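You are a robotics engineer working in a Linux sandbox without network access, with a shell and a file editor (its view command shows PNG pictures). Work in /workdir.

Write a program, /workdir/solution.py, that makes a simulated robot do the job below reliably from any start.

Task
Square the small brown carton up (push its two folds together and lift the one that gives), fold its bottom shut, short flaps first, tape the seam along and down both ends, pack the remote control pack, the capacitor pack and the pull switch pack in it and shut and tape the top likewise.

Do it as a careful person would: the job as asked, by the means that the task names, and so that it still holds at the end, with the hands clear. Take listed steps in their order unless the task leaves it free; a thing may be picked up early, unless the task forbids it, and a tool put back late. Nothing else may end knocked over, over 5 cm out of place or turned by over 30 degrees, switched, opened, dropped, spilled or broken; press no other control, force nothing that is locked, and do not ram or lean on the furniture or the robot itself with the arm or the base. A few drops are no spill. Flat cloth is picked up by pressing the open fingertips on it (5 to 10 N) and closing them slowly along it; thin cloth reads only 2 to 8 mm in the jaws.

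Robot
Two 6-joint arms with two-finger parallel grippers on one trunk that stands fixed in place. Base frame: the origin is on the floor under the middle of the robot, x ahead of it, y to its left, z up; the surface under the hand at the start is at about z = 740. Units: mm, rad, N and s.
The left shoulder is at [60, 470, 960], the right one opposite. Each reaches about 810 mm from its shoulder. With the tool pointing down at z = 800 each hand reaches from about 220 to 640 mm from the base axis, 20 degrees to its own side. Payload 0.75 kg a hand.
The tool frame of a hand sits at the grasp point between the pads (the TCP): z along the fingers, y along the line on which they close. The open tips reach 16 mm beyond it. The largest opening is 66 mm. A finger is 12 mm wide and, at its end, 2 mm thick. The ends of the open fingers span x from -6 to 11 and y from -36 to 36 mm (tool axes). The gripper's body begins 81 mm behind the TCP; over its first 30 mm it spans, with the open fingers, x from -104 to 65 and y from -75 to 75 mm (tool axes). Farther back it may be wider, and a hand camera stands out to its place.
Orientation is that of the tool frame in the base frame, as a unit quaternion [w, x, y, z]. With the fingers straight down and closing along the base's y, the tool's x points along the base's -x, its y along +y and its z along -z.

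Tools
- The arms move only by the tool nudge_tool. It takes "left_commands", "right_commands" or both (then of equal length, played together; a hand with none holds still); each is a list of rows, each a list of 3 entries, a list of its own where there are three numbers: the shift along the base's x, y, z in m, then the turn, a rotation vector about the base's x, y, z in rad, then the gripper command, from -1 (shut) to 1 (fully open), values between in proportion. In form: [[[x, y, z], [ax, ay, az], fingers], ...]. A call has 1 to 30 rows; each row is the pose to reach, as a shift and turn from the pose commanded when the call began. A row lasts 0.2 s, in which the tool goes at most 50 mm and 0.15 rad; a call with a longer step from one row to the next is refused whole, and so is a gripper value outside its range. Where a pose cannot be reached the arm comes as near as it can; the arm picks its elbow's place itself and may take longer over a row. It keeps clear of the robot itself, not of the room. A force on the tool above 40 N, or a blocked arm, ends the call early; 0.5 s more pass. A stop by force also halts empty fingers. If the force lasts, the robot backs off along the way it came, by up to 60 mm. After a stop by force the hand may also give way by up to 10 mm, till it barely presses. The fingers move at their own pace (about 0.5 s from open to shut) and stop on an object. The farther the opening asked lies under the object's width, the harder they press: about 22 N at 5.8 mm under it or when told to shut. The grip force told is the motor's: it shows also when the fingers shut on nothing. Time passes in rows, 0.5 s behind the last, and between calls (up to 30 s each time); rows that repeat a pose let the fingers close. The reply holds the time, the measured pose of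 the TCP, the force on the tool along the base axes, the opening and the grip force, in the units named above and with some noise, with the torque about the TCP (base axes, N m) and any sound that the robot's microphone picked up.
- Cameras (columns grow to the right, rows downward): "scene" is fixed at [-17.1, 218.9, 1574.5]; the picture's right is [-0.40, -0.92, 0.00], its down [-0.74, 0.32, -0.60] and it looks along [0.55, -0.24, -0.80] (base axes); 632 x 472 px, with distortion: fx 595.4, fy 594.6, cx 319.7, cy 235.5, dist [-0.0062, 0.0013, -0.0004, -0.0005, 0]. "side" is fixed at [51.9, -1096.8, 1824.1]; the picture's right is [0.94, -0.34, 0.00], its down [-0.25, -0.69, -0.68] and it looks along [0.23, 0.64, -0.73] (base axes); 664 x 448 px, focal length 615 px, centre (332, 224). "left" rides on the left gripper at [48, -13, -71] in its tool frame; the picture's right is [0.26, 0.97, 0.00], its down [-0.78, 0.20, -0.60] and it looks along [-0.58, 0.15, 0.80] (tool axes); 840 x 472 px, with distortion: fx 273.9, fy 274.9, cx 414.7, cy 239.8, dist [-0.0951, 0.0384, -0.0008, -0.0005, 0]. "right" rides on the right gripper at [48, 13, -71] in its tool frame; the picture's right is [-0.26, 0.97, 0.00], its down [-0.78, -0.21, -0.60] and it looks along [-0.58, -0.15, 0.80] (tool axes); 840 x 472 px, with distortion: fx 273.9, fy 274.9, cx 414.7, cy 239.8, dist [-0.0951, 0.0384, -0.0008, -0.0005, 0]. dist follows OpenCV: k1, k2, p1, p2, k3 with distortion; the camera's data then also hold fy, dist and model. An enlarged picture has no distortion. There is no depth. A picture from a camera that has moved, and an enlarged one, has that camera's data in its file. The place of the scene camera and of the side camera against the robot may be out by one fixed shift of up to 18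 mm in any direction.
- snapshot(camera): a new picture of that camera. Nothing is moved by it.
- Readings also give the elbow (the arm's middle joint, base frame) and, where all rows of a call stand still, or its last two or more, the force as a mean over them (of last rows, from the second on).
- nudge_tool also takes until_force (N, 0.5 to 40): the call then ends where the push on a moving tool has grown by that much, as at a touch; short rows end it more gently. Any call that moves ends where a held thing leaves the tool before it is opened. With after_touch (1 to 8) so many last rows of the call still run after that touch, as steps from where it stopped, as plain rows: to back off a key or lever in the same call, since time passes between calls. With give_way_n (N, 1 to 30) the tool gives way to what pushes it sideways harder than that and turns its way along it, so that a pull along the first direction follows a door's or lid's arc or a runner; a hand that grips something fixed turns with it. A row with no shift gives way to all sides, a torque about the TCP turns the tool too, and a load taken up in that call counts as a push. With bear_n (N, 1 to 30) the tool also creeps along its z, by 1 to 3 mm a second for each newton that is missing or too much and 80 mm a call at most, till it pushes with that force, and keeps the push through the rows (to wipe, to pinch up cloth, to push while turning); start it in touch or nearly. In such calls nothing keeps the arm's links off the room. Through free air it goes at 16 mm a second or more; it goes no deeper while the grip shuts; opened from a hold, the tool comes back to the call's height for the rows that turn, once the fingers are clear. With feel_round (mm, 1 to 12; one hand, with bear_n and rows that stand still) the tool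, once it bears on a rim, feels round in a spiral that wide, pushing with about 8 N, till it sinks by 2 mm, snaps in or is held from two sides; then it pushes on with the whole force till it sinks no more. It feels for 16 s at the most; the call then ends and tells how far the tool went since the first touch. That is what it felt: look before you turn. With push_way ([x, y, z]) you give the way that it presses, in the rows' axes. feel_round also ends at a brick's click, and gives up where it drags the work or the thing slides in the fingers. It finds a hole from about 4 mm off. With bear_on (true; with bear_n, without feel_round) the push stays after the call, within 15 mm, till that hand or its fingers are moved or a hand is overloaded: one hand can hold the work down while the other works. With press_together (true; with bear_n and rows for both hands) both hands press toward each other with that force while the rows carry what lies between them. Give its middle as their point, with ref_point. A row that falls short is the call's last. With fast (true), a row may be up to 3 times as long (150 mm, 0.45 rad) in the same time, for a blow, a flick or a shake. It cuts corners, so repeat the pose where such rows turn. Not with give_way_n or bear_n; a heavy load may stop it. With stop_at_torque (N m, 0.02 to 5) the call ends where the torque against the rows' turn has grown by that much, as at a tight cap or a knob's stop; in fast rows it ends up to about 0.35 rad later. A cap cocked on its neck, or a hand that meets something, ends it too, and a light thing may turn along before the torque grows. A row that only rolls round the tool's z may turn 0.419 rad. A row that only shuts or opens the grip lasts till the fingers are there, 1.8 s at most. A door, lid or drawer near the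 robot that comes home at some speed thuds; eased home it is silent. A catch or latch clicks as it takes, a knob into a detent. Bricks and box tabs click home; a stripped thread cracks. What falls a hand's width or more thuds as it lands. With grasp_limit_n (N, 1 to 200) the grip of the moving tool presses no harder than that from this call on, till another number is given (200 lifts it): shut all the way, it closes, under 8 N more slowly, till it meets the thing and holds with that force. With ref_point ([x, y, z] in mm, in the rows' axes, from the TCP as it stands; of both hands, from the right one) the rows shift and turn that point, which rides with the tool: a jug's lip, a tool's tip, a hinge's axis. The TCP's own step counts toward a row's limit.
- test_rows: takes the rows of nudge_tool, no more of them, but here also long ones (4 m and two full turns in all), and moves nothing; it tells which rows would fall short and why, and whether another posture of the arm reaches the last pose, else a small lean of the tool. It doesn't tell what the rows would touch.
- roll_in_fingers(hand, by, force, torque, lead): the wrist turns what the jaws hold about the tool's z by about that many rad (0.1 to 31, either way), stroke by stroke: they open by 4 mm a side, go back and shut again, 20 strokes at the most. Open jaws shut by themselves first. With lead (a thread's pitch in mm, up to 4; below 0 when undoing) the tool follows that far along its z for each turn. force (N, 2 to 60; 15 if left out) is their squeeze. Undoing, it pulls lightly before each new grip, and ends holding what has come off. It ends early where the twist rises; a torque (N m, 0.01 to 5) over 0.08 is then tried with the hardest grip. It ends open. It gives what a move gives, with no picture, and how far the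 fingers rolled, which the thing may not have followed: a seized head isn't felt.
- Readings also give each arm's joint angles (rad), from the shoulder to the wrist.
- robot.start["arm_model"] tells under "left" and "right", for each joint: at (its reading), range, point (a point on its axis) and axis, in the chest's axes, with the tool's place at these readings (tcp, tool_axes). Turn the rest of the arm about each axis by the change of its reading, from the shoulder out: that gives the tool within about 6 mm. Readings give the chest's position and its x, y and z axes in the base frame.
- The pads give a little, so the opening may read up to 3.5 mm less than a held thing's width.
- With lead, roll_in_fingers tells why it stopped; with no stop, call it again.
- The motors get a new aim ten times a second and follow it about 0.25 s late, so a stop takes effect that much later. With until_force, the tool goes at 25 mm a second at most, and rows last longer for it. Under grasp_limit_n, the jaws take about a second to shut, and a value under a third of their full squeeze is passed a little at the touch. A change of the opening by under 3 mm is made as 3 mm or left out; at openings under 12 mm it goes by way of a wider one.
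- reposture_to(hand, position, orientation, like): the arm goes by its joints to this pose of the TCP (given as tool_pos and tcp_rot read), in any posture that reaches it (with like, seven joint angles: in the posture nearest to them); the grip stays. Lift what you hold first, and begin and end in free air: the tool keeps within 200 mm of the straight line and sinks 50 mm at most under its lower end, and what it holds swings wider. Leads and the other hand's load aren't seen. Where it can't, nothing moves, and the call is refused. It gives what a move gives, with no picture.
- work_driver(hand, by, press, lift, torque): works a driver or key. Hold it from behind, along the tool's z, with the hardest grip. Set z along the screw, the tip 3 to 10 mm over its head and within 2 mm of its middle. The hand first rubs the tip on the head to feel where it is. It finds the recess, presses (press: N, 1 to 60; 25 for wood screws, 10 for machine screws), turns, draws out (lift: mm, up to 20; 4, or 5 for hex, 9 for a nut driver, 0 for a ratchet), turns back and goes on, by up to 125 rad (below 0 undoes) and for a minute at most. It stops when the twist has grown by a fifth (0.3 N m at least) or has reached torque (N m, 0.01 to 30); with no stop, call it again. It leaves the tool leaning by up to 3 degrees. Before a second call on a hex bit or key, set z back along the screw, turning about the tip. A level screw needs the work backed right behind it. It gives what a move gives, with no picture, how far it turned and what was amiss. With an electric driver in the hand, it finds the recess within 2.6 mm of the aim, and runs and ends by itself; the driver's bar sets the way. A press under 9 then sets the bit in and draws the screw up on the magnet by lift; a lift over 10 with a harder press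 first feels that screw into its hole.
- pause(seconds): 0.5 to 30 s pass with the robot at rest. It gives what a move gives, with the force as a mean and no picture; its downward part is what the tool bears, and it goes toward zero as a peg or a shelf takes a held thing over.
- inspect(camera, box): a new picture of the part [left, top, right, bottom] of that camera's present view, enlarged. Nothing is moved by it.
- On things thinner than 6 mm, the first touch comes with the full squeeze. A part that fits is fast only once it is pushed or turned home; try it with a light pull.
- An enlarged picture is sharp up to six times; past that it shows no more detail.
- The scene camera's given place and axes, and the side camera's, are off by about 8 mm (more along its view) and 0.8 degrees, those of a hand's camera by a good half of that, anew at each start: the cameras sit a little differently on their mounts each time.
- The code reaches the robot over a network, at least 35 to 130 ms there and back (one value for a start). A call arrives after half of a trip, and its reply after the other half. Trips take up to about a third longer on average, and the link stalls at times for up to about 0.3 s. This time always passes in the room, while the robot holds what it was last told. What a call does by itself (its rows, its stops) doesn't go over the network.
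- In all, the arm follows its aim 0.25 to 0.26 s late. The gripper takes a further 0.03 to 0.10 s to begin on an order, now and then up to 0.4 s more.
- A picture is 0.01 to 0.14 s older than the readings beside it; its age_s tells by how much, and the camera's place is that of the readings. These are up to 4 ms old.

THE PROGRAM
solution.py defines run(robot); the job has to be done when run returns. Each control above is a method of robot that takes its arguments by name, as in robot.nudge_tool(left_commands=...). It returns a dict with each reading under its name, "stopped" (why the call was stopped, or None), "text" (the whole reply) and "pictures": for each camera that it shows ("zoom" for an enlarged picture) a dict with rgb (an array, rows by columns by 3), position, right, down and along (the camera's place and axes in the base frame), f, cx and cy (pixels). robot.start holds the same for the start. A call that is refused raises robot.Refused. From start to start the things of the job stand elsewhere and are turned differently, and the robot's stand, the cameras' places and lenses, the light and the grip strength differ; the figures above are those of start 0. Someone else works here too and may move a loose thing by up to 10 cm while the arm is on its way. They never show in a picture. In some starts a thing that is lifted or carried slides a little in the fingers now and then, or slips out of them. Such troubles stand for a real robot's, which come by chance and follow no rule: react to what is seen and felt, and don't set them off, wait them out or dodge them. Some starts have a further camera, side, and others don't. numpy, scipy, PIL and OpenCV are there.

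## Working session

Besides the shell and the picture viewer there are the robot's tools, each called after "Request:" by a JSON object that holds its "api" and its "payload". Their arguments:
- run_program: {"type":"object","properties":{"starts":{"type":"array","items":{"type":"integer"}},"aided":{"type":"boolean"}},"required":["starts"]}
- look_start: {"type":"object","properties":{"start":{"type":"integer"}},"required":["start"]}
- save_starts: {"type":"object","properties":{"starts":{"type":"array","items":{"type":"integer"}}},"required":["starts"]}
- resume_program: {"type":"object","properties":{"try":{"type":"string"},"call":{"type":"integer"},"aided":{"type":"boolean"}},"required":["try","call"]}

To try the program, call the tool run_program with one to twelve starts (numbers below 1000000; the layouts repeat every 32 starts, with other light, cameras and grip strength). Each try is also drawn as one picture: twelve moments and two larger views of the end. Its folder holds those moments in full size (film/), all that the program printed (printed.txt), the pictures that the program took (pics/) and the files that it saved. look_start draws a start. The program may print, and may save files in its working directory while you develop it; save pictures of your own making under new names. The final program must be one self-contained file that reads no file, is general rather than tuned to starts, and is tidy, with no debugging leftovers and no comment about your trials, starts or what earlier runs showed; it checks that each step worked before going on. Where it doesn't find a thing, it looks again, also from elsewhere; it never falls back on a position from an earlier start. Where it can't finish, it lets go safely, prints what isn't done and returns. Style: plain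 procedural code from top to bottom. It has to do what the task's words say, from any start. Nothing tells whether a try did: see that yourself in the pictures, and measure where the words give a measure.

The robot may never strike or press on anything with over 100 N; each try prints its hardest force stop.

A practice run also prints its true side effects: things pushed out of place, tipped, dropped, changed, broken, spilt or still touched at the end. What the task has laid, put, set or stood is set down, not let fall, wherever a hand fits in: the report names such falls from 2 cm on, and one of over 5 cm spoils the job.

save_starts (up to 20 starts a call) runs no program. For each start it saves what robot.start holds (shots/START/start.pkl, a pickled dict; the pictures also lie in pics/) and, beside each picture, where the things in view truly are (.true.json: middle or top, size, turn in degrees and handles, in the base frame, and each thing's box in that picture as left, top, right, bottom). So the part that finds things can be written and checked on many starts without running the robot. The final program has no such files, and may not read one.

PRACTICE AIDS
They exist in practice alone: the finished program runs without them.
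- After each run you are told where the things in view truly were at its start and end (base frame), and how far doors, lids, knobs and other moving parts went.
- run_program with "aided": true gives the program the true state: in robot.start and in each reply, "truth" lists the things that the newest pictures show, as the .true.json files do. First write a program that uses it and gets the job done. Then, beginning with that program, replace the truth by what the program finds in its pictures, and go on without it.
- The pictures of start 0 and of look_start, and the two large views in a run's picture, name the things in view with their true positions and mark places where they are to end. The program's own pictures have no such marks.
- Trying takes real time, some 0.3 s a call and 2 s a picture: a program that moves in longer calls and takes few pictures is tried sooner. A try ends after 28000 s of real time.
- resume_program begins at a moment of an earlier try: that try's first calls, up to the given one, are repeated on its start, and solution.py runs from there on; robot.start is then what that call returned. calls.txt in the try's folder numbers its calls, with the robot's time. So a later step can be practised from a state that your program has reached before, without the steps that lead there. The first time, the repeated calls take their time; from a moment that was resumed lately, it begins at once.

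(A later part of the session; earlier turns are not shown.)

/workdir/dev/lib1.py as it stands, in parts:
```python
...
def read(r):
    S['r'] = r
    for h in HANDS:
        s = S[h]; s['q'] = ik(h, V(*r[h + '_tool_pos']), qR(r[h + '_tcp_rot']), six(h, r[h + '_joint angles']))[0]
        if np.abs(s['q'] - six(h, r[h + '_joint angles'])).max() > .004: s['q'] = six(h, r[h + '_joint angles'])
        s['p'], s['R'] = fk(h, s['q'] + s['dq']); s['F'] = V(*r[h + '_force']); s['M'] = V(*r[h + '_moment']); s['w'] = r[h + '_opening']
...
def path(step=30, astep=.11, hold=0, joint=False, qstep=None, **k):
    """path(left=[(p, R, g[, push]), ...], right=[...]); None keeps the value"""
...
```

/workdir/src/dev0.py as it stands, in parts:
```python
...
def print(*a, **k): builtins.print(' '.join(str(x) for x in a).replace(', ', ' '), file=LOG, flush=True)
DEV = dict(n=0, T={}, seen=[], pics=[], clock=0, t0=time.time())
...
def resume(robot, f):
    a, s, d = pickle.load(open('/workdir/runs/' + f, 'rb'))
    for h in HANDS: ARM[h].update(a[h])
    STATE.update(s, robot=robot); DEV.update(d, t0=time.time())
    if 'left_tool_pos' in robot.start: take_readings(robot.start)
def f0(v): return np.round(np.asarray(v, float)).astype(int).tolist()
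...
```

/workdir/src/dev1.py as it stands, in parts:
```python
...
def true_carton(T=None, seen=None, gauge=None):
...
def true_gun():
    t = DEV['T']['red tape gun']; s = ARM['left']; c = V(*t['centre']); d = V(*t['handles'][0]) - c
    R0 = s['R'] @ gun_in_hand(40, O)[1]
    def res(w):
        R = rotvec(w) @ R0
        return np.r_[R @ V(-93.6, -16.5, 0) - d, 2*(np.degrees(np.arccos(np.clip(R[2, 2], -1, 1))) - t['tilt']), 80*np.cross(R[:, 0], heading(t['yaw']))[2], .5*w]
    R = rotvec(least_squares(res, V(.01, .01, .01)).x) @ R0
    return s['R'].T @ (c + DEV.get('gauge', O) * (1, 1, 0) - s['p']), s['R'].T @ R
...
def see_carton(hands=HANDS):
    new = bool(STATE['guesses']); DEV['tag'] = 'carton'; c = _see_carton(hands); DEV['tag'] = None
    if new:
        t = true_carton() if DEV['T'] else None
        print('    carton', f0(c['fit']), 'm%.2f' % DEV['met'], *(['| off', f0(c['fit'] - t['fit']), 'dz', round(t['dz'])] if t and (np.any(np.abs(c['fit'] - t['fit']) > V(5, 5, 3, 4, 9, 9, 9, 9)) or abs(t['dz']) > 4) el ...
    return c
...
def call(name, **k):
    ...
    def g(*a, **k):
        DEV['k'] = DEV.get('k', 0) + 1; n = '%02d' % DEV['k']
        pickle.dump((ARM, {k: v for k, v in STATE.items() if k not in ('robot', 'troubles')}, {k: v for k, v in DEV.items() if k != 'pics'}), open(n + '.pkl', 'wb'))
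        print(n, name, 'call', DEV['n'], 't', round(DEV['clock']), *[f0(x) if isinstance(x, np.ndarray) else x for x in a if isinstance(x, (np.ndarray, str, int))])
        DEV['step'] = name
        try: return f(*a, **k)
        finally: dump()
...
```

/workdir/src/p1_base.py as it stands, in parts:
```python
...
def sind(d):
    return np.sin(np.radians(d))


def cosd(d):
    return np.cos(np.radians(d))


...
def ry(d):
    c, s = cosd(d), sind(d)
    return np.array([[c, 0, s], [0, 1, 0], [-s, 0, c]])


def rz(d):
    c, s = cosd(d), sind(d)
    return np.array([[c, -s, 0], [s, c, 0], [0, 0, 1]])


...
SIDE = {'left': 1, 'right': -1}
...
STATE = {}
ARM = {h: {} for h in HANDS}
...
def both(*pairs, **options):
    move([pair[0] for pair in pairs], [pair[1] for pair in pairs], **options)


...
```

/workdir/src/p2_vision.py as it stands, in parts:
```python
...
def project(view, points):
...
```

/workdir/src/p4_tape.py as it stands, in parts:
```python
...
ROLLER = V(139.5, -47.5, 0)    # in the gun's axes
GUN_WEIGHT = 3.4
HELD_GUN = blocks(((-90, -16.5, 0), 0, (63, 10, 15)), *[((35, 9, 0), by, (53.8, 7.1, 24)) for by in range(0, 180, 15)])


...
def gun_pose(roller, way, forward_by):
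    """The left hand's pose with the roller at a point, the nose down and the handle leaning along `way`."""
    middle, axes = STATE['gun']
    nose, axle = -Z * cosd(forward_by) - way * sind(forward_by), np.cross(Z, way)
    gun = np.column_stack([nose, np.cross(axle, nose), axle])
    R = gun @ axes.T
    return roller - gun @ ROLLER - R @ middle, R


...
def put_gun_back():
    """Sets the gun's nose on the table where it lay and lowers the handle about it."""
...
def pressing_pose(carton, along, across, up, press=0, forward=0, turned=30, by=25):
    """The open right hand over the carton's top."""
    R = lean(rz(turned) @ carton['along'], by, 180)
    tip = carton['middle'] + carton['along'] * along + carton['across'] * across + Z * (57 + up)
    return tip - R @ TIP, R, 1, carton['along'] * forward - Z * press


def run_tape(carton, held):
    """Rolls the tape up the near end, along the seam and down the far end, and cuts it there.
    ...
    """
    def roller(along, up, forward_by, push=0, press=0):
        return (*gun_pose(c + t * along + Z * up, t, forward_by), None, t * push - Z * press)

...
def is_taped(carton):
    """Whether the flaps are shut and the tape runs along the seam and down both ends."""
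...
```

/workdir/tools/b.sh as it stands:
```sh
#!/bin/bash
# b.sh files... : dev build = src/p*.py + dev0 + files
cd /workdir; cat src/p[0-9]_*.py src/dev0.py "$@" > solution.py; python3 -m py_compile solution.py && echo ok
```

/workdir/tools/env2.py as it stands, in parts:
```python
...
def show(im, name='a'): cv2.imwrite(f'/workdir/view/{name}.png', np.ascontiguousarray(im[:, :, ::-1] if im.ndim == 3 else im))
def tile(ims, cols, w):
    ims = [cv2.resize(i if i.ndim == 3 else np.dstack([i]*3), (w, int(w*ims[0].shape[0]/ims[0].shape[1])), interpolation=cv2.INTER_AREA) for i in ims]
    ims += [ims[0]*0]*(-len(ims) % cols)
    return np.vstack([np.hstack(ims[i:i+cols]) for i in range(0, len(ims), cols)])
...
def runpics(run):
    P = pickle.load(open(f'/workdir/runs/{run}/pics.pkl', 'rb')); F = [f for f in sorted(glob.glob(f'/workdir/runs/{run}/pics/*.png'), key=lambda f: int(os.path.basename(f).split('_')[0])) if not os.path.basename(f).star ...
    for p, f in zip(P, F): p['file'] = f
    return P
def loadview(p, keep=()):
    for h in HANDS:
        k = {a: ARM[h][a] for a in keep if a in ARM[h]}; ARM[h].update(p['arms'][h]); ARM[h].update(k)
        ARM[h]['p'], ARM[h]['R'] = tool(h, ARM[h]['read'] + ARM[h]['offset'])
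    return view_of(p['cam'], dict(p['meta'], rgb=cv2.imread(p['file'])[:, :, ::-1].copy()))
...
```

```bash
cd /workdir; for r in 071_start0 071_start19; do echo $r; grep -E "run_tape\+3[0345]" runs/$r/trace.txt | sed -E 's/ w[0-9]+//g; s/ z866//; s/r\[[^]]*\] F\[[^]]*\]//; s/c\[[^]]*\]//' | cut -c1-170; done; for r in runs/070*; do echo $r; grep -E "run_tape" $r/trace.txt | sed -E 's/.*rol//' | awk -F'[][ ]' '$2>100{printf "%s; ", $0} END{print ""}'; done
```

```text
071_start0
175 343 run_tape+30 l[449 109 1121] F[-6 2 -1]  rol[83 2 67] b46 rip rip rip rip rip
176 343 run_tape+30 l[454 114 1120] F[-5 2 0]  rol[87 2 68] b46
178 351 run_tape+33 l[529 186 1062] F[-8 2 -5]  rol[128 8 46] b46 rip
179 355 run_tape+34 l[528 176 1053] F[3 3 -1]   rol[128 21 34] b39
180 357 run_tape+34 l[528 176 1020] F[4 3 -1]   rol[128 22 3] b39
181 359 run_tape+34 l[509 159 1040] F[11 -2 -5]   rol[130 23 3] b39 snap
182 361 run_tape+35 l[518 175 1136] F[-7 2 -6]  rol[192 10 77] b43
239 471 run_tape+30 l[450 111 1121] F[-4 2 0]  rol[82 5 68] b46 rip rip rip rip rip
240 471 run_tape+30 l[456 117 1120] F[-5 3 0]  rol[90 5 68] b46
242 479 run_tape+33 l[531 185 1061] F[-8 1 -5]  rol[128 10 45] b45 rip
243 483 run_tape+34 l[529 176 1054] F[4 3 -3]   rol[128 31 37] b36 rip
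244 485 run_tape+34 l[529 176 1022] F[4 3 -1]   rol[127 32 6] b36
245 487 run_tape+34 l[509 160 1040] F[11 -1 -6]   rol[132 32 5] b36 snap
246 489 run_tape+35 l[521 175 1137] F[-7 2 -7]  rol[193 11 78] b42
303 599 run_tape+30 l[450 112 1121] F[-6 2 -2]  rol[84 3 68] b46 rip rip rip rip rip
304 600 run_tape+30 l[455 117 1120] F[-5 2 -1]  rol[87 3 68] b46
306 608 run_tape+33 l[531 189 1065] F[-6 2 -4]  rol[129 7 50] b46 rip
307 612 run_tape+34 l[528 178 1054] F[4 3 -1]   rol[128 24 34] b38
308 614 run_tape+34 l[528 178 1021] F[3 3 -1]   rol[128 26 3] b38
309 616 run_tape+34 l[508 162 1039] F[11 0 -5]   rol[130 27 2] b38 snap
310 618 run_tape+35 l[519 177 1136] F[-8 2 -7]  rol[194 13 77] b42
368 729 run_tape+30 l[448 113 1119] F[-4 2 0]  rol[84 1 68] b47 rip rip rip rip rip
369 730 run_tape+30 l[453 118 1118] F[-4 1 0]  rol[89 1 68] b47 rip
371 738 run_tape+33 l[527 188 1061] F[-8 2 -6]  rol[127 8 47] b47
372 741 run_tape+34 l[525 179 1052] F[4 4 -1]   rol[126 16 34] b41 rip
373 744 run_tape+34 l[526 179 1021] F[3 2 -2]   rol[127 17 3] b41
374 745 run_tape+34 l[507 163 1038] F[10 0 -6]   rol[131 18 1] b41 snap
375 747 run_tape+35 l[518 179 1133] F[-8 3 -8]  rol[198 11 77] b43
071_start19
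172 346 run_tape+30 l[449 114 1125] F[-7 2 0]  rol[83 0 67] b47 rip rip rip rip rip
173 347 run_tape+30 l[455 120 1124] F[-6 4 1]  rol[88 0 68] b47 rip
175 355 run_tape+33 l[531 190 1065] F[-7 0 -5]  rol[125 4 47] b47
176 359 run_tape+34 l[533 185 1058] F[4 4 0]   rol[126 5 38] b45 rip
177 361 run_tape+34 l[534 185 1026] F[5 4 -2]   rol[125 6 7] b45 rip
178 363 run_tape+34 l[513 167 1044] F[12 0 -5]   rol[126 5 4] b45 snap
179 365 run_tape+35 l[521 180 1140] F[-8 3 -8]  rol[194 -1 76] b47
runs/070_start0
[125 4 13] b46 rip rip; [122 5 11] b47; [126 4 12] b47 snap; [187 1 78] b47; [188 1 76] b47; [221 38 135] b48; 
runs/070_start14
[125 4 15] b47 rip rip; [123 4 13] b47; [128 5 13] b46 snap; [180 3 80] b47; [179 5 80] b47; [216 43 134] b46; [127 16 10] b42 rip; [127 16 7] b42 snap; [185 15 71] b42; [184 15 72] b42; [219 48 132] b43; 
runs/070_start17
[127 13 15] b40 rip; [128 14 11] b39 snap; [188 13 80] b39; [188 13 80] b39; [218 48 140] b41; 
runs/070_start19
[124 11 21] b41 rip; [126 11 14] b40 snap; [186 9 81] b41; [186 10 82] b40; [219 50 137] b40; 
runs/070_start24
[125 -1 22] b44 rip rip rip; [126 0 17] b43 snap; [180 -2 84] b44; [184 -2 83] b44; [213 37 139] b44; [125 1 15] b47 rip rip; [124 1 12] b47; [127 1 12] b47 snap; [179 -4 71] b48; [178 -2 72] b47; [213 34 132] b48; 
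runs/070_start5
[123 3 12] b47 rip rip; [124 2 7] b47 snap; [178 -1 74] b48; [179 -1 74] b48; [213 35 130] b48; [125 2 14] b47 rip rip; [125 0 10] b48 snap; [178 -2 72] b48; [177 -2 73] b48; [211 37 134] b48; 
```

```bash
cd /workdir; python3 - <<'E'
exec(open('tools/env2.py').read())
P=runpics('071_start0')
for p in P:
    if 184<p['n']<200: print(p['n'],p['cam'],p['tag'],p['file'])
print(P[-1]['T']['red tape gun'])
print([k for k in P[-1]['T']])
E
```

```text
194 left carton /workdir/runs/071_start0/pics/231_left.png
196 right carton /workdir/runs/071_start0/pics/233_right.png
198 left None /workdir/runs/071_start0/pics/235_left.png
{'name': 'red tape gun', 'centre': [423.0, 308.0, 769.0], 'size': [307.0, 125.0, 58.0], 'yaw': 7.0, 'tilt': 0, 'foot_top_z': [740.0, 798.0], 'handles': [[332.0, 280.0, 769.0]]}
['c', 'remote control pack', 'c inside', 'capacitor pack', 'pull switch pack', 'c left bottom', 'c left wall', 'c front bottom', 'c left top', 'c front top', 'c back bottom', 'c back wall', 'c right bottom', 'c right wall', 'c back top', 'red tape gun', 'c right top', 'carton leaflet', 'blue plug', 'green plug']
```

```bash
cd /workdir; cat > src/x3.py <<'E'
def state_line(tag, r=None):
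    t = true_carton(); m, g = true_gun(); a = ARM['left']; Rc = rz(t['yaw']); G = Rc.T @ a['R'] @ g
    print(tag, 'rol', f0((a['p'] + a['R'] @ (m + g @ ROLLER) - t['middle']) @ Rc), 'b%.0f' % np.degrees(np.arctan2(g[2, 0], -g[2, 2])), 'lean %.0f' % np.degrees(np.arctan2(-G[0, 0], -G[2, 0])),
          'axle t%.0f z%.0f' % tuple(np.degrees(G[[0, 2], 2])), 'tcp', f0((a['p'] - t['middle']) @ Rc), 'F', f0(a['force'] @ Rc), 'at', f0(-g.T @ m), STATE['heard'][DEV.get('hl', 0):].replace('heard:', ''))
    DEV['hl'] = len(STATE['heard'])
def lay_far_end(carton, roller):
    def roll(*stations, **options):
        for station in stations:
            both((roller(*station), pressing_pose(carton, -80, -20, 0, 20, -.8 * station[3])), **options)
            state_line(f0(station))
    push = 9; state_line('start')
    roll(*[(112 + 13 * sind(a), 52 + 13 * cosd(a), 55, -push * sind(a) ** 2, push * cosd(a)) for a in (20, 30, 40, 50, 60, 75, 90)], (125, 46, 55, -push), step=2.5)
    call('inspect', camera='side', box=[300, 60, 480, 200]); call('snapshot', camera='side'); call('snapshot', camera='scene'); call('snapshot', camera='left'); call('snapshot', camera='right')
    roll((125, 30, 55, -push), (125, 14, 55, -push), step=4)
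    raise Exception('end')
def main(robot):
    resume(robot, '071_start0/08.pkl'); STATE['troubles'] = RuntimeError, robot.Refused
    c = STATE['carton']; run_tape(c, c)
E
tools/b.sh src/dev1.py src/x3.py; grep -n "run_tape" runs/071_start0/log.txt | head -2
```

```text
ok
16:08 run_tape call 165 t 318
27:12 run_tape call 229 t 446
```

Request:
{"api": "resume_program", "payload": {"try": "071_start0", "call": 165, "aided": true}}

```text
start 0: the program ran to its end; ended at 363 s after 28 calls; force stops 0; side effects: spares carton back bottom is still touched; spares carton front bottom is still touched; tape gun is still touched; picture: runs/072_start0/film.png
truly, at the start (base frame, mm): small brown carton middle [415.0, 64.0, 742.0], turned -75.0 degrees; remote control pack middle [645.0, -129.0, 755.0], turned -82.0 degrees; small brown carton inside top [372.0, 52.0, 818.0], turned -75.0 degrees; capacitor pack middle [635.0, -303.0, 759.0], turned -115.0 degrees; pull switch pack middle [533.0, -262.0, 757.0], turned -92.0 degrees; small brown carton left bottom flap middle [324.0, 76.0, 748.0], turned to 0.0 degrees (shut 90.0, open 0.0); small brown carton left wall middle [406.0, 98.0, 748.0], turned to 2.0 degrees (shut 90.0, open 0.0); small brown carton front bottom flap middle [329.0, 41.0, 742.0], turned to 0.0 degrees (shut 90.0, open 0.0); small brown carton left top flap middle [488.0, 119.0, 748.0], turned to 0.0 degrees (shut 90.0, open 0.0); small brown carton front top flap middle [500.0, 87.0, 742.0], turned to 0.0 degrees (shut 90.0, open 0.0); small brown carton back bottom flap middle [368.0, -104.0, 751.0], turned to 0.0 degrees (shut 90.0, open 0.0); small brown carton back wall middle [453.0, -81.0, 751.0], turned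 to 178.0 degrees (shut 90.0, open 0.0); small brown carton right bottom flap middle [380.0, -137.0, 744.0], turned to -0.0 degrees (shut 90.0, open 0.0); small brown carton right wall middle [463.0, -115.0, 744.0], turned to 2.0 degrees (shut 90.0, open 0.0); red tape gun middle [422.0, 311.0, 769.0], turned 9.0 degrees; small brown carton back top flap middle [539.0, -58.0, 751.0], turned to 0.0 degrees (shut 90.0, open 0.0)
truly, at the end (base frame, mm): small brown carton middle [276.0, 82.0, 866.0], turned -138.0 degrees; remote control pack middle [645.0, -129.0, 755.0], turned -82.0 degrees; small brown carton inside top [328.0, 25.0, 911.0], turned -138.0 degrees; capacitor pack middle [635.0, -303.0, 759.0], turned -115.0 degrees; pull switch pack middle [533.0, -262.0, 757.0], turned -92.0 degrees; small brown carton right bottom flap middle [273.0, -25.0, 913.0], turned to 90.8 degrees (shut 90.0, open 0.0); small brown carton right wall middle [245.0, -50.0, 866.0], turned to 90.0 degrees (shut 90.0, open 0.0); red tape gun middle [472.0, 165.0, 999.0], turned -152.0 degrees; small brown carton back bottom flap middle [354.0, -3.0, 917.0], turned to 90.4 degrees (shut 90.0, open 0.0); small brown carton front bottom flap middle [302.0, 54.0, 917.0], turned to 90.4 degrees (shut 90.0, open 0.0); small brown carton back wall middle [380.0, -32.0, 866.0], turned to 90.0 degrees (shut 90.0, open 0.0); small brown carton right top flap middle [245.0, -50.0, 782.0], turned to -0.0 degrees (shut 90.0, open 0.0); small brown carton left bottom flap middle [382.0, 75.0, 913.0], turned to 90.8 degrees (shut 90.0, open 0.0); small brown carton back top flap middle [380.0, -31.0, 778.0], turned to 0.2 degrees (shut 90.0, open 0.0); small brown carton front top flap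 middle [276.0, 81.0, 778.0], turned to 1.1 degrees (shut 90.0, open 0.0); small brown carton left wall middle [410.0, 100.0, 866.0], turned to 90.0 degrees (shut 90.0, open 0.0)
truly, parts that move: small brown carton left bottom flap turns from 90 (shut) to 0 (open) degrees: 0 at the start, 0 to 140.8 on the way, 90.8 at the end; small brown carton left wall turns from 90 (shut) to 0 (open) degrees: 2 at the start, 2 to 135 on the way, 90 at the end; small brown carton front bottom flap turns from 90 (shut) to 0 (open) degrees: 0 at the start, 0 to 90.4 on the way, 90.4 at the end; small brown carton left top flap turns from 90 (shut) to 0 (open) degrees: 0 at the start, 0 to 0 on the way, 0 at the end; small brown carton front top flap turns from 90 (shut) to 0 (open) degrees: 0 at the start, -3.7 to 1.1 on the way, 1.1 at the end; small brown carton back bottom flap turns from 90 (shut) to 0 (open) degrees: 0 at the start, 0 to 90.4 on the way, 90.4 at the end; small brown carton back wall turns from 90 (shut) to 0 (open) degrees: 178 at the start, 45 to 178 on the way, 90 at the end; small brown carton right bottom flap turns from 90 (shut) to 0 (open) degrees: -0 at the start, -1.9 to 140.7 on the way, 90.8 at the end
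```

```bash
cd /workdir; cat runs/072_start0/log.txt; ls runs/072_start0/pics | tail -8; python3 - <<'E'
exec(open('tools/env2.py').read())
F=sorted(glob.glob('runs/072_start0/pics/*.png'), key=lambda f:int(os.path.basename(f).split('_')[0]))[-5:]
print(F)
ims=[cv2.imread(f)[:,:,::-1] for f in F]
show(tile([ims[0],ims[2],cv2.resize(ims[3],(632,472)),cv2.resize(ims[4],(632,472))],2,640))
E
```

```text
09 run_tape call 165 t 318
    gun 48 [-54 -17 -14] off [3 2 -7]
start rol [130 7 47] b46 lean 50 axle t4 z-1 tcp [256 -14 197] F [-4 6 -6] at [-55 -15 -15]  rip rip rip rip rip rip rip rip rip
[116 64 55 -1 8] rol [131 9 45] b46 lean 50 axle t4 z0 tcp [258 -16 194] F [-6 7 -4] at [-55 -15 -15] 
[118 63 55 -2 8] rol [128 8 46] b46 lean 51 axle t4 z0 tcp [256 -17 194] F [-4 6 -6] at [-54 -15 -16] 
[120 62 55 -4 7] rol [125 8 47] b46 lean 51 axle t5 z-0 tcp [255 -18 195] F [-4 6 -5] at [-55 -15 -15] 
[122 60 55 -5 6] rol [125 8 46] b45 lean 51 axle t5 z-0 tcp [254 -20 194] F [-2 4 -5] at [-55 -16 -15] 
[123 58 55 -7 5] rol [126 10 44] b44 lean 49 axle t7 z0 tcp [251 -20 195] F [-3 7 -4] at [-56 -16 -15] 
[125 55 55 -8 2] rol [127 13 44] b42 lean 48 axle t9 z-0 tcp [248 -21 197] F [1 2 -2] at [-56 -16 -15] 
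[125 52 55 -9 0] rol [126 19 42] b40 lean 49 axle t13 z-1 tcp [247 -21 194] F [5 -2 -3] at [-56 -16 -15] 
[125 46 55 -9] rol [126 23 39] b38 lean 49 axle t14 z-1 tcp [248 -20 190] F [4 -1 -1] at [-56 -16 -15] 
[125 30 55 -9] rol [127 25 24] b38 lean 49 axle t15 z-1 tcp [248 -21 174] F [4 0 -2] at [-56 -16 -15] 
[125 14 55 -9] rol [127 25 7] b38 lean 49 axle t15 z-1 tcp [248 -20 157] F [3 0 -1] at [-56 -16 -14] 
Traceback (most recent call last):
  File "solution.py" line 1740 in run
    try: main(robot)
         ~~~~^^^^^^^
  File "solution.py" line 1761 in main
    c = STATE['carton']; run_tape(c c)
                         ~~~~~~~~^^^^^^
  File "solution.py" line 1726 in g
    try: return f(*a **k)
                ~^^^^^^^^^
  File "solution.py" line 1343 in run_tape
    lay_far_end(carton roller)
    ~~~~~~~~~~~^^^^^^^^^^^^^^^^
  File "solution.py" line 1758 in lay_far_end
    raise Exception('end')
Exception: end

END call 193 t 363 real 74
225_side.json
225_side.png
226_scene.json
226_scene.png
227_left.json
227_left.png
228_right.json
228_right.png
['runs/072_start0/pics/224_zoom.png', 'runs/072_start0/pics/225_side.png', 'runs/072_start0/pics/226_scene.png', 'runs/072_start0/pics/227_left.png', 'runs/072_start0/pics/228_right.png']
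```

View /workdir/view/a.png

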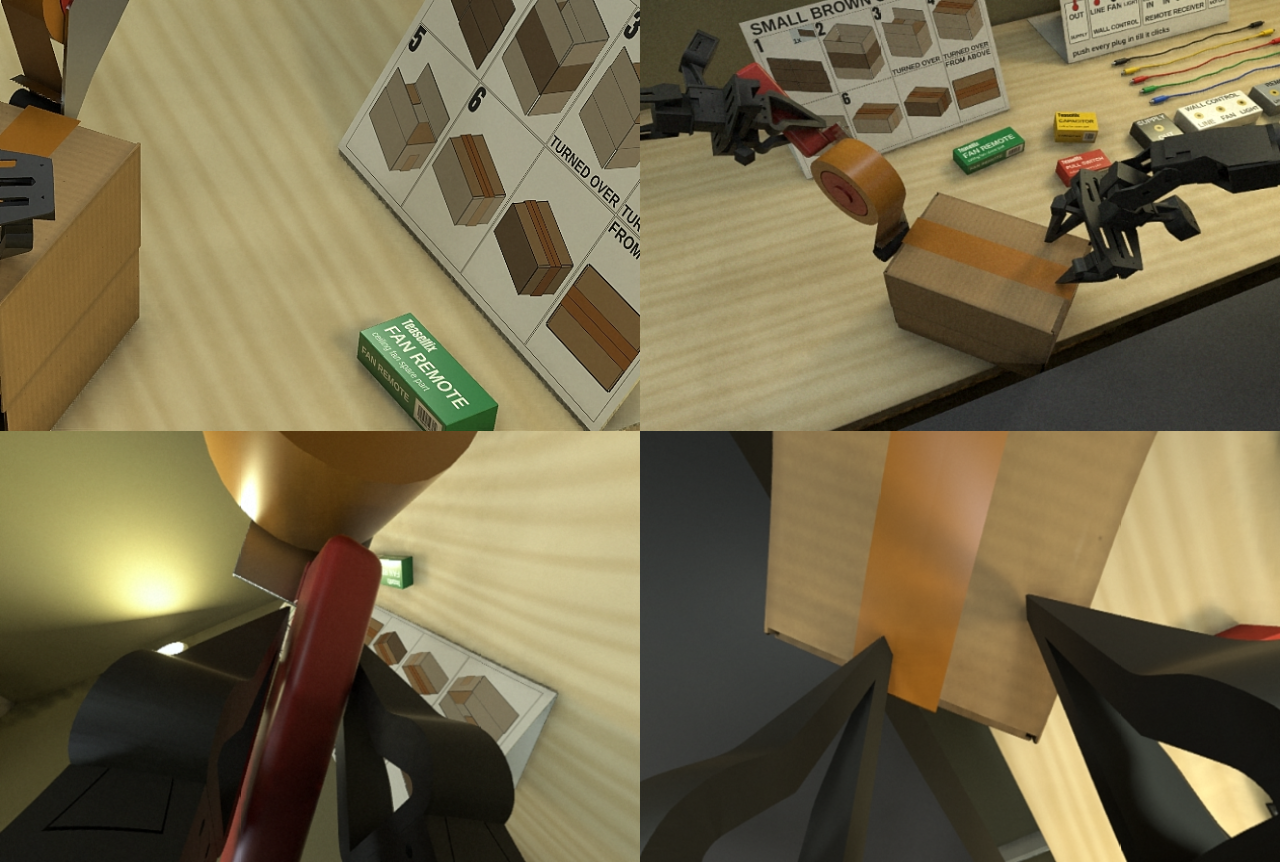

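```bash
cd /workdir
python3 - <<'E'
import re
p='src/p4_tape.py'; s=open(p).read()
s=s.replace('''    gun = np.column_stack([nose, np.cross(axle, nose), axle])
''','''    gun = np.column_stack([nose, np.cross(axle, nose), axle]) @ ry(np.interp(forward_by, (20, 45), (0, GUN_TWIST)))
''').replace("GUN_WEIGHT = 3.4\n","GUN_WEIGHT = 3.4\nGUN_TWIST = 5                  # brings the roller in line with the fingers, so that a push does not swing the gun\n")
open(p,'w').write(s)
E
cat > src/x3.py <<'E'
def state_line(tag, r=None):
    t = true_carton(); m, g = true_gun(); a = ARM['left']; Rc = rz(t['yaw']); G = Rc.T @ a['R'] @ g
    print(tag, 'rol', f0((a['p'] + a['R'] @ (m + g @ ROLLER) - t['middle']) @ Rc), 'b%.0f' % np.degrees(np.arctan2(g[2, 0], -g[2, 2])), 'lean %.0f' % np.degrees(np.arctan2(-G[0, 0], -G[2, 0])),
          'axle t%.0f z%.0f' % tuple(np.degrees(G[[0, 2], 2])), 'tcp', f0((a['p'] - t['middle']) @ Rc), 'F', f0(a['force'] @ Rc), STATE['heard'][DEV.get('hl', 0):].replace('heard:', ''))
    DEV['hl'] = len(STATE['heard'])
def lay_far_end(carton, roller):
    def roll(*stations, **options):
        for station in stations:
            both((roller(*station), pressing_pose(carton, -80, -20, 0, 20, -.8 * station[3])), **options)
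            state_line(f0(station))
    push = 9; state_line('start')
    roll(*[(112 + 13 * sind(a), 52 + 13 * cosd(a), 55, -push * sind(a) ** 2, push * cosd(a)) for a in (20, 40, 60, 75, 90)], (125, 46, 55, -push), step=2.5)
    roll((125, 30, 55, -push), (125, 14, 55, -push), step=4)
    for forward_by in (44, 38, 32, 26):
        if 'snap' not in STATE['heard']:
            roll((125, 14, forward_by, -7), step=8, dwell=1)
def main(robot):
    resume(robot, '071_start0/08.pkl'); STATE['troubles'] = RuntimeError, robot.Refused
    c = STATE['carton']; run_tape(c, c); put_gun_back(); print(is_taped(see_carton()))
E
tools/b.sh src/dev1.py src/x3.py
```

```text
ok
```

Request:
{"api": "resume_program", "payload": {"try": "071_start0", "call": 165, "aided": true}}

```text
start 0: the program ran to its end; ended at 399 s after 41 calls; force stops 0; side effects: none; picture: runs/073_start0/film.png
truly, at the start (base frame, mm): small brown carton middle [415.0, 64.0, 742.0], turned -75.0 degrees; remote control pack middle [645.0, -129.0, 755.0], turned -82.0 degrees; small brown carton inside top [372.0, 52.0, 818.0], turned -75.0 degrees; capacitor pack middle [635.0, -303.0, 759.0], turned -115.0 degrees; pull switch pack middle [533.0, -262.0, 757.0], turned -92.0 degrees; small brown carton left bottom flap middle [324.0, 76.0, 748.0], turned to 0.0 degrees (shut 90.0, open 0.0); small brown carton left wall middle [406.0, 98.0, 748.0], turned to 2.0 degrees (shut 90.0, open 0.0); small brown carton front bottom flap middle [329.0, 41.0, 742.0], turned to 0.0 degrees (shut 90.0, open 0.0); small brown carton left top flap middle [488.0, 119.0, 748.0], turned to 0.0 degrees (shut 90.0, open 0.0); small brown carton front top flap middle [500.0, 87.0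, 742.0], turned to 0.0 degrees (shut 90.0, open 0.0); small brown carton back bottom flap middle [368.0, -104.0, 751.0], turned to 0.0 degrees (shut 90.0, open 0.0); small brown carton back wall middle [453.0, -81.0, 751.0], turned to 178.0 degrees (shut 90.0, open 0.0); small brown carton right bottom flap middle [380.0, -137.0, 744.0], turned to -0.0 degrees (shut 90.0, open 0.0); small brown carton right wall middle [463.0, -115.0, 744.0], turned to 2.0 degrees (shut 90.0, open 0.0); red tape gun middle [422.0, 311.0, 769.0], turned 9.0 degrees; small brown carton back top flap middle [539.0, -58.0, 751.0], turned to 0.0 degrees (shut 90.0, open 0.0)
truly, at the end (base frame, mm): small brown carton middle [276.0, 81.0, 866.0], turned -138.0 degrees; remote control pack middle [645.0, -129.0, 755.0], turned -82.0 degrees; small brown carton inside top [328.0, 25.0, 911.0], turned -138.0 degrees; capacitor pack middle [635.0, -303.0, 759.0], turned -115.0 degrees; pull switch pack middle [533.0, -262.0, 757.0], turned -92.0 degrees; small brown carton left wall middle [411.0, 100.0, 866.0], turned to 90.0 degrees (shut 90.0, open 0.0); small brown carton left bottom flap middle [383.0, 74.0, 913.0], turned to 90.7 degrees (shut 90.0, open 0.0); small brown carton right bottom flap middle [274.0, -25.0, 913.0], turned to 90.7 degrees (shut 90.0, open 0.0); small brown carton right wall middle [246.0, -51.0, 866.0], turned to 90.0 degrees (shut 90.0, open 0.0); small brown carton back bottom flap middle [354.0, -4.0, 917.0], turned to 90.4 degrees (shut 90.0, open 0.0); small brown carton front bottom flap middle [302.0, 53.0, 917.0], turned to 90.4 degrees (shut 90.0, open 0.0); red tape gun middle [427.0, 308.0, 769.0], turned 7.0 degrees; small brown carton left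 top flap middle [411.0, 100.0, 782.0], turned to 0.0 degrees (shut 90.0, open 0.0); small brown carton back wall middle [380.0, -32.0, 866.0], turned to 90.0 degrees (shut 90.0, open 0.0); small brown carton right top flap middle [246.0, -51.0, 782.0], turned to -0.0 degrees (shut 90.0, open 0.0); small brown carton back top flap middle [380.0, -32.0, 778.0], turned to 0.5 degrees (shut 90.0, open 0.0)
truly, parts that move: small brown carton left bottom flap turns from 90 (shut) to 0 (open) degrees: 0 at the start, 0 to 91.3 on the way, 90.7 at the end; small brown carton left wall turns from 90 (shut) to 0 (open) degrees: 2 at the start, 2 to 90 on the way, 90 at the end; small brown carton front bottom flap turns from 90 (shut) to 0 (open) degrees: 0 at the start, 0 to 90.4 on the way, 90.4 at the end; small brown carton left top flap turns from 90 (shut) to 0 (open) degrees: 0 at the start, 0 to 0 on the way, 0 at the end; small brown carton front top flap turns from 90 (shut) to 0 (open) degrees: 0 at the start, -0.8 to 0.9 on the way, 0.9 at the end; small brown carton back bottom flap turns from 90 (shut) to 0 (open) degrees: 0 at the start, 0 to 90.4 on the way, 90.4 at the end; small brown carton back wall turns from 90 (shut) to 0 (open) degrees: 178 at the start, 90 to 178 on the way, 90 at the end; small brown carton right bottom flap turns from 90 (shut) to 0 (open) degrees: -0 at the start, -0 to 91.3 on the way, 90.7 at the end
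```

```bash
cd /workdir; cat runs/073_start0/log.txt
```

```text
09 run_tape call 165 t 318
    gun 48 [-54 -17 -14] off [2 2 -6]
start rol [130 15 47] b44 lean 50 axle t1 z-2 tcp [257 3 197] F [-5 5 -5]  rip rip rip rip rip rip rip rip
[116 64 55 -1 8] rol [131 16 43] b44 lean 50 axle t2 z-2 tcp [258 2 194] F [-5 6 -5] 
[120 62 55 -4 7] rol [125 18 46] b43 lean 51 axle t2 z-1 tcp [255 0 194] F [-4 6 -6] 
[123 58 55 -7 5] rol [126 19 46] b42 lean 50 axle t4 z-1 tcp [253 -1 196] F [-1 4 -4] 
[125 55 55 -8 2] rol [126 19 44] b41 lean 48 axle t6 z-2 tcp [249 -3 197] F [2 1 -3] 
[125 52 55 -9 0] rol [128 22 42] b39 lean 48 axle t9 z-3 tcp [249 -4 195] F [5 -2 -2] 
[125 46 55 -9] rol [126 27 38] b37 lean 49 axle t10 z-2 tcp [250 -4 190] F [4 0 -1] 
[125 30 55 -9] rol [126 27 22] b37 lean 49 axle t10 z-2 tcp [250 -3 174] F [4 0 0] 
[125 14 55 -9] rol [127 26 5] b38 lean 49 axle t9 z-2 tcp [250 -3 157] F [4 1 -1] 
[125 14 44 -7] rol [129 29 4] b37 lean 38 axle t10 z-0 tcp [223 -3 176] F [6 -7 -6]  snap
10 put_gun_back call 190 t 367
    carton [330 25 43 89 86 90 85 90] m0.77
    seam 11
    end + ..............
    end - ############..
False
END call 206 t 399 real 110
```

```bash
cd /workdir
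python3 - <<'E'
p='src/p4_tape.py'; s=open(p).read()
s=s.replace(" @ ry(np.interp(forward_by, (20, 45), (0, GUN_TWIST)))","").replace("GUN_TWIST = 5                  # brings the roller in line with the fingers, so that a push does not swing the gun\n","")
s=s.replace('''    def roller(along, up, forward_by, push=0, press=0):
        return (*gun_pose(c + t * along + Z * up, t, forward_by), None, t * push - Z * press)''','''    def roller(along, up, forward_by, push=0, press=0, aside=0):
        return (*gun_pose(c + t * along + k * aside + Z * up, t, forward_by), None, t * push - Z * press)''')
open(p,'w').write(s)
p='src/x3.py'; s=open(p).read()
a=s.index("    push = 9; state_line"); b=s.index("    for forward_by in (44")
s=s[:a]+'''    state_line('start')
    for push, by, aside in ((9, 55, -18), (5, 55, -12), (7, 66, -10)):
        roll(*[(112 + 13 * sind(a), 52 + 13 * cosd(a), by, -push * sind(a) ** 2, push * cosd(a), aside * a / 90) for a in (45, 90)], (125, 46, by, -push, 0, aside), step=2.5)
        roll((125, 14, by, -push, 0, aside), step=4)
        roll((135, 30, 55, 0, 0, 0), (130, 75, 55, 0, 0, 0), (100, 72, 55, 0, 0, 0), (100, 66, 55, 0, 5, 0), step=10)
    roll((125, 56, 55, -3, 3), (125, 46, 55, -6), (125, 14, 55, -6), step=4)
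'''+s[b:]
open(p,'w').write(s)
E
tools/b.sh src/dev1.py src/x3.py
```

```text
ok
```

Request:
{"api": "resume_program", "payload": {"try": "071_start0", "call": 165, "aided": true}}

```text
start 0: the program ran to its end; ended at 436 s after 60 calls; force stops 0; side effects: none; picture: runs/074_start0/film.png
truly, at the start (base frame, mm): small brown carton middle [415.0, 64.0, 742.0], turned -75.0 degrees; remote control pack middle [645.0, -129.0, 755.0], turned -82.0 degrees; small brown carton inside top [372.0, 52.0, 818.0], turned -75.0 degrees; capacitor pack middle [635.0, -303.0, 759.0], turned -115.0 degrees; pull switch pack middle [533.0, -262.0, 757.0], turned -92.0 degrees; small brown carton left bottom flap middle [324.0, 76.0, 748.0], turned to 0.0 degrees (shut 90.0, open 0.0); small brown carton left wall middle [406.0, 98.0, 748.0], turned to 2.0 degrees (shut 90.0, open 0.0); small brown carton front bottom flap middle [329.0, 41.0, 742.0], turned to 0.0 degrees (shut 90.0, open 0.0); small brown carton left top flap middle [488.0, 119.0, 748.0], turned to 0.0 degrees (shut 90.0, open 0.0); small brown carton front top flap middle [500.0, 87.0, 742.0], turned to 0.0 degrees (shut 90.0, open 0.0); small brown carton back bottom flap middle [368.0, -104.0, 751.0], turned to 0.0 degrees (shut 90.0, open 0.0); small brown carton back wall middle [453.0, -81.0, 751.0], turned to 178.0 degrees (shut 90.0, open 0.0); small brown carton right bottom flap middle [380.0, -137.0, 744.0], turned to -0.0 degrees (shut 90.0, open 0.0); small brown carton right wall middle [463.0, -115.0, 744.0], turned to 2.0 degrees (shut 90.0, open 0.0); red tape gun middle [422.0, 311.0, 769.0], turned 9.0 degrees; small brown carton back top flap middle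 [539.0, -58.0, 751.0], turned to 0.0 degrees (shut 90.0, open 0.0)
truly, at the end (base frame, mm): small brown carton middle [277.0, 83.0, 866.0], turned -138.0 degrees; remote control pack middle [645.0, -129.0, 755.0], turned -82.0 degrees; small brown carton inside top [329.0, 26.0, 911.0], turned -138.0 degrees; capacitor pack middle [635.0, -303.0, 759.0], turned -115.0 degrees; pull switch pack middle [533.0, -262.0, 757.0], turned -92.0 degrees; small brown carton left wall middle [412.0, 101.0, 866.0], turned to 90.0 degrees (shut 90.0, open 0.0); small brown carton left bottom flap middle [384.0, 76.0, 913.0], turned to 90.5 degrees (shut 90.0, open 0.0); small brown carton right bottom flap middle [275.0, -24.0, 913.0], turned to 90.6 degrees (shut 90.0, open 0.0); small brown carton right wall middle [247.0, -49.0, 866.0], turned to 90.0 degrees (shut 90.0, open 0.0); small brown carton back bottom flap middle [355.0, -2.0, 917.0], turned to 90.3 degrees (shut 90.0, open 0.0); small brown carton front bottom flap middle [303.0, 54.0, 917.0], turned to 90.3 degrees (shut 90.0, open 0.0); small brown carton left top flap middle [412.0, 101.0, 782.0], turned to 0.0 degrees (shut 90.0, open 0.0); small brown carton back wall middle [381.0, -31.0, 866.0], turned to 90.0 degrees (shut 90.0, open 0.0); red tape gun middle [425.0, 309.0, 769.0], turned 7.0 degrees; small brown carton right top flap middle [246.0, -49.0, 782.0], turned to -0.0 degrees (shut 90.0, open 0.0); small brown carton back top flap middle [381.0, -31.0, 778.0], turned to 0.4 degrees (shut 90.0, open 0.0)
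truly, parts that move: small brown carton left bottom flap turns from 90 (shut) to 0 (open) degrees: 0 at the start, 0 to 91.3 on the way, 90.5 at the end; small brown carton left wall turns from 90 (shut) to 0 (open) degrees: 2 at the start, 2 to 90 on the way, 90 at the end; small brown carton front bottom flap turns from 90 (shut) to 0 (open) degrees: 0 at the start, 0 to 90.4 on the way, 90.3 at the end; small brown carton left top flap turns from 90 (shut) to 0 (open) degrees: 0 at the start, 0 to 0 on the way, 0 at the end; small brown carton front top flap turns from 90 (shut) to 0 (open) degrees: 0 at the start, -0.8 to 0.9 on the way, 0.8 at the end; small brown carton back bottom flap turns from 90 (shut) to 0 (open) degrees: 0 at the start, 0 to 90.4 on the way, 90.3 at the end; small brown carton back wall turns from 90 (shut) to 0 (open) degrees: 178 at the start, 90 to 178 on the way, 90 at the end; small brown carton right bottom flap turns from 90 (shut) to 0 (open) degrees: -0 at the start, -0 to 91.3 on the way, 90.6 at the end
```

```bash
cd /workdir; cat runs/074_start0/log.txt
```

```text
09 run_tape call 165 t 318
    gun 48 [-54 -17 -14] off [2 2 -8]
start rol [130 8 47] b46 lean 50 axle t2 z0 tcp [257 -11 196] F [-4 6 -6]  rip rip rip rip rip rip rip rip rip
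[121 61 55 -4 6 -9] rol [125 -1 48] b46 lean 51 axle t4 z0 tcp [254 -24 196] F [-4 7 -4] 
[125 52 55 -9 0 -18] rol [126 2 46] b40 lean 49 axle t11 z-0 tcp [249 -37 197] F [-1 6 -6] 
[125 46 55 -9 0 -18] rol [127 4 38] b39 lean 49 axle t12 z-0 tcp [249 -38 188] F [5 -1 -2]  rip
[125 14 55 -9 0 -18] rol [127 4 7] b39 lean 49 axle t12 z0 tcp [249 -38 158] F [4 0 -2]  rip
[135 30 55 0 0 0] rol [162 22 11] b39 lean 48 axle t12 z-1 tcp [281 -15 165] F [5 -8 -6]  rip
[130 75 55 0 0 0] rol [157 20 57] b39 lean 47 axle t12 z-1 tcp [273 -16 213] F [2 -2 -7] 
[100 72 55 0 0 0] rol [126 20 54] b39 lean 47 axle t12 z-1 tcp [244 -16 209] F [5 -8 -3] 
[100 66 55 0 5 0] rol [135 21 38] b39 lean 44 axle t13 z-2 tcp [244 -14 200] F [-1 0 -2] 
[121 61 55 -2 4 -6] rol [140 15 42] b39 lean 46 axle t13 z-1 tcp [255 -23 199] F [-4 6 -5] 
[125 52 55 -5 0 -12] rol [128 9 47] b39 lean 49 axle t13 z-1 tcp [250 -30 197] F [-3 6 -4] 
[125 46 55 -5 0 -12] rol [126 7 40] b39 lean 50 axle t12 z-1 tcp [251 -32 189] F [1 1 -2] 
[125 14 55 -5 0 -12] rol [126 9 8] b39 lean 50 axle t12 z0 tcp [251 -32 157] F [1 1 -2] 
[135 30 55 0 0 0] rol [161 19 13] b39 lean 48 axle t11 z-1 tcp [280 -17 168] F [0 -3 -8] 
[130 75 55 0 0 0] rol [155 20 58] b39 lean 47 axle t11 z-1 tcp [273 -17 213] F [2 -2 -8] 
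[100 72 55 0 0 0] rol [128 19 54] b39 lean 47 axle t11 z-1 tcp [245 -16 209] F [6 -9 -3] 
[100 66 55 0 5 0] rol [132 19 39] b39 lean 45 axle t13 z-2 tcp [243 -15 199] F [0 1 -2] 
[121 61 66 -3 5 -5] rol [134 14 34] b40 lean 57 axle t13 z-4 tcp [276 -24 168] F [-5 7 -4] 
[125 52 66 -7 0 -10] rol [127 12 40] b39 lean 59 axle t13 z-3 tcp [274 -31 166] F [-2 7 -4] 
[125 46 66 -7 0 -10] rol [127 11 36] b39 lean 60 axle t13 z-3 tcp [276 -30 161] F [4 -1 -2] 
[125 14 66 -7 0 -10] rol [127 11 3] b39 lean 60 axle t13 z-3 tcp [276 -30 128] F [3 0 -2] 
[135 30 55 0 0 0] rol [157 20 14] b39 lean 48 axle t11 z-1 tcp [278 -17 167] F [6 -8 -6] 
[130 75 55 0 0 0] rol [156 22 59] b39 lean 47 axle t12 z-1 tcp [273 -17 214] F [2 -2 -8] 
[100 72 55 0 0 0] rol [125 21 56] b39 lean 48 axle t12 z-1 tcp [244 -16 210] F [6 -9 -3] 
[100 66 55 0 5 0] rol [133 23 39] b39 lean 44 axle t13 z-1 tcp [243 -15 200] F [1 1 -3] 
[125 56 55 -3 3] rol [142 20 39] b39 lean 46 axle t13 z-1 tcp [257 -19 196] F [-5 7 -5] 
[125 46 55 -6] rol [127 21 39] b39 lean 50 axle t12 z0 tcp [250 -21 188] F [2 -1 -2] 
[125 14 55 -6] rol [127 22 8] b39 lean 50 axle t12 z-0 tcp [251 -21 156] F [1 1 -1] 
[125 14 44 -7] rol [130 22 5] b39 lean 38 axle t13 z2 tcp [224 -20 175] F [8 -8 -6]  snap
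10 put_gun_back call 209 t 404
    carton [329 24 41 88 88 90 86 90] m0.64
    seam 11
    end + ############..
    end - ###########...
True
END call 225 t 436 real 169
```

```bash
cd /workdir
python3 - <<'E'
exec(open('tools/env2.py').read())
ims=[]
for run in ('071_start19','071_start25','071_start17'):
    P=runpics(run); 
    Q=[p for p in P if p['step']=='put_gun_back' and p['tag'] is None][:2]
    for p in Q:
        STATE.update(p['state']); v=loadview(p); c=STATE['carton']; s=SIDE[p['cam']]
        px=project(v,c['middle']+s*c['along']*113+Z*10).astype(int)
        im=np.pad(v['rgb'],((150,150),(150,150),(0,0)))[px[1]+150-75:px[1]+150+75,px[0]+150-100:px[0]+150+100]
        ims.append((255*(im/255.)**.7).astype(np.uint8))
im=tile([cv2.resize(i,(400,300),interpolation=cv2.INTER_CUBIC) for i in ims[1::2]+ims[::2]],3,400); show(im)
E
```

```text
(no output)
```

View /workdir/view/a.png

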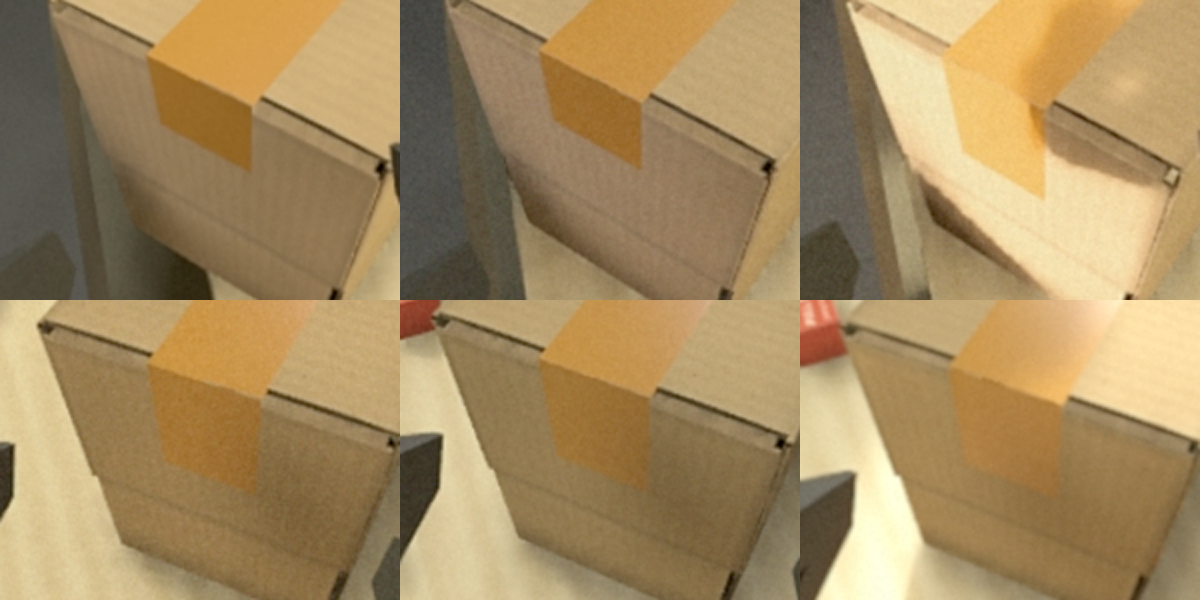

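```bash
cd /workdir; python3 - <<'E'
exec(open('tools/env2.py').read())
im=cv2.imread('start0/pics/000_side.png')[:,:,::-1]
a=cv2.imread('runs/072_start0/pics/225_side.png')[:,:,::-1]
b=cv2.imread('runs/072_start0/pics/226_scene.png')[:,:,::-1]
show(cv2.resize(b[0:200,80:400],None,fx=3,fy=3,interpolation=cv2.INTER_CUBIC))
E
```

```text
(no output)
```

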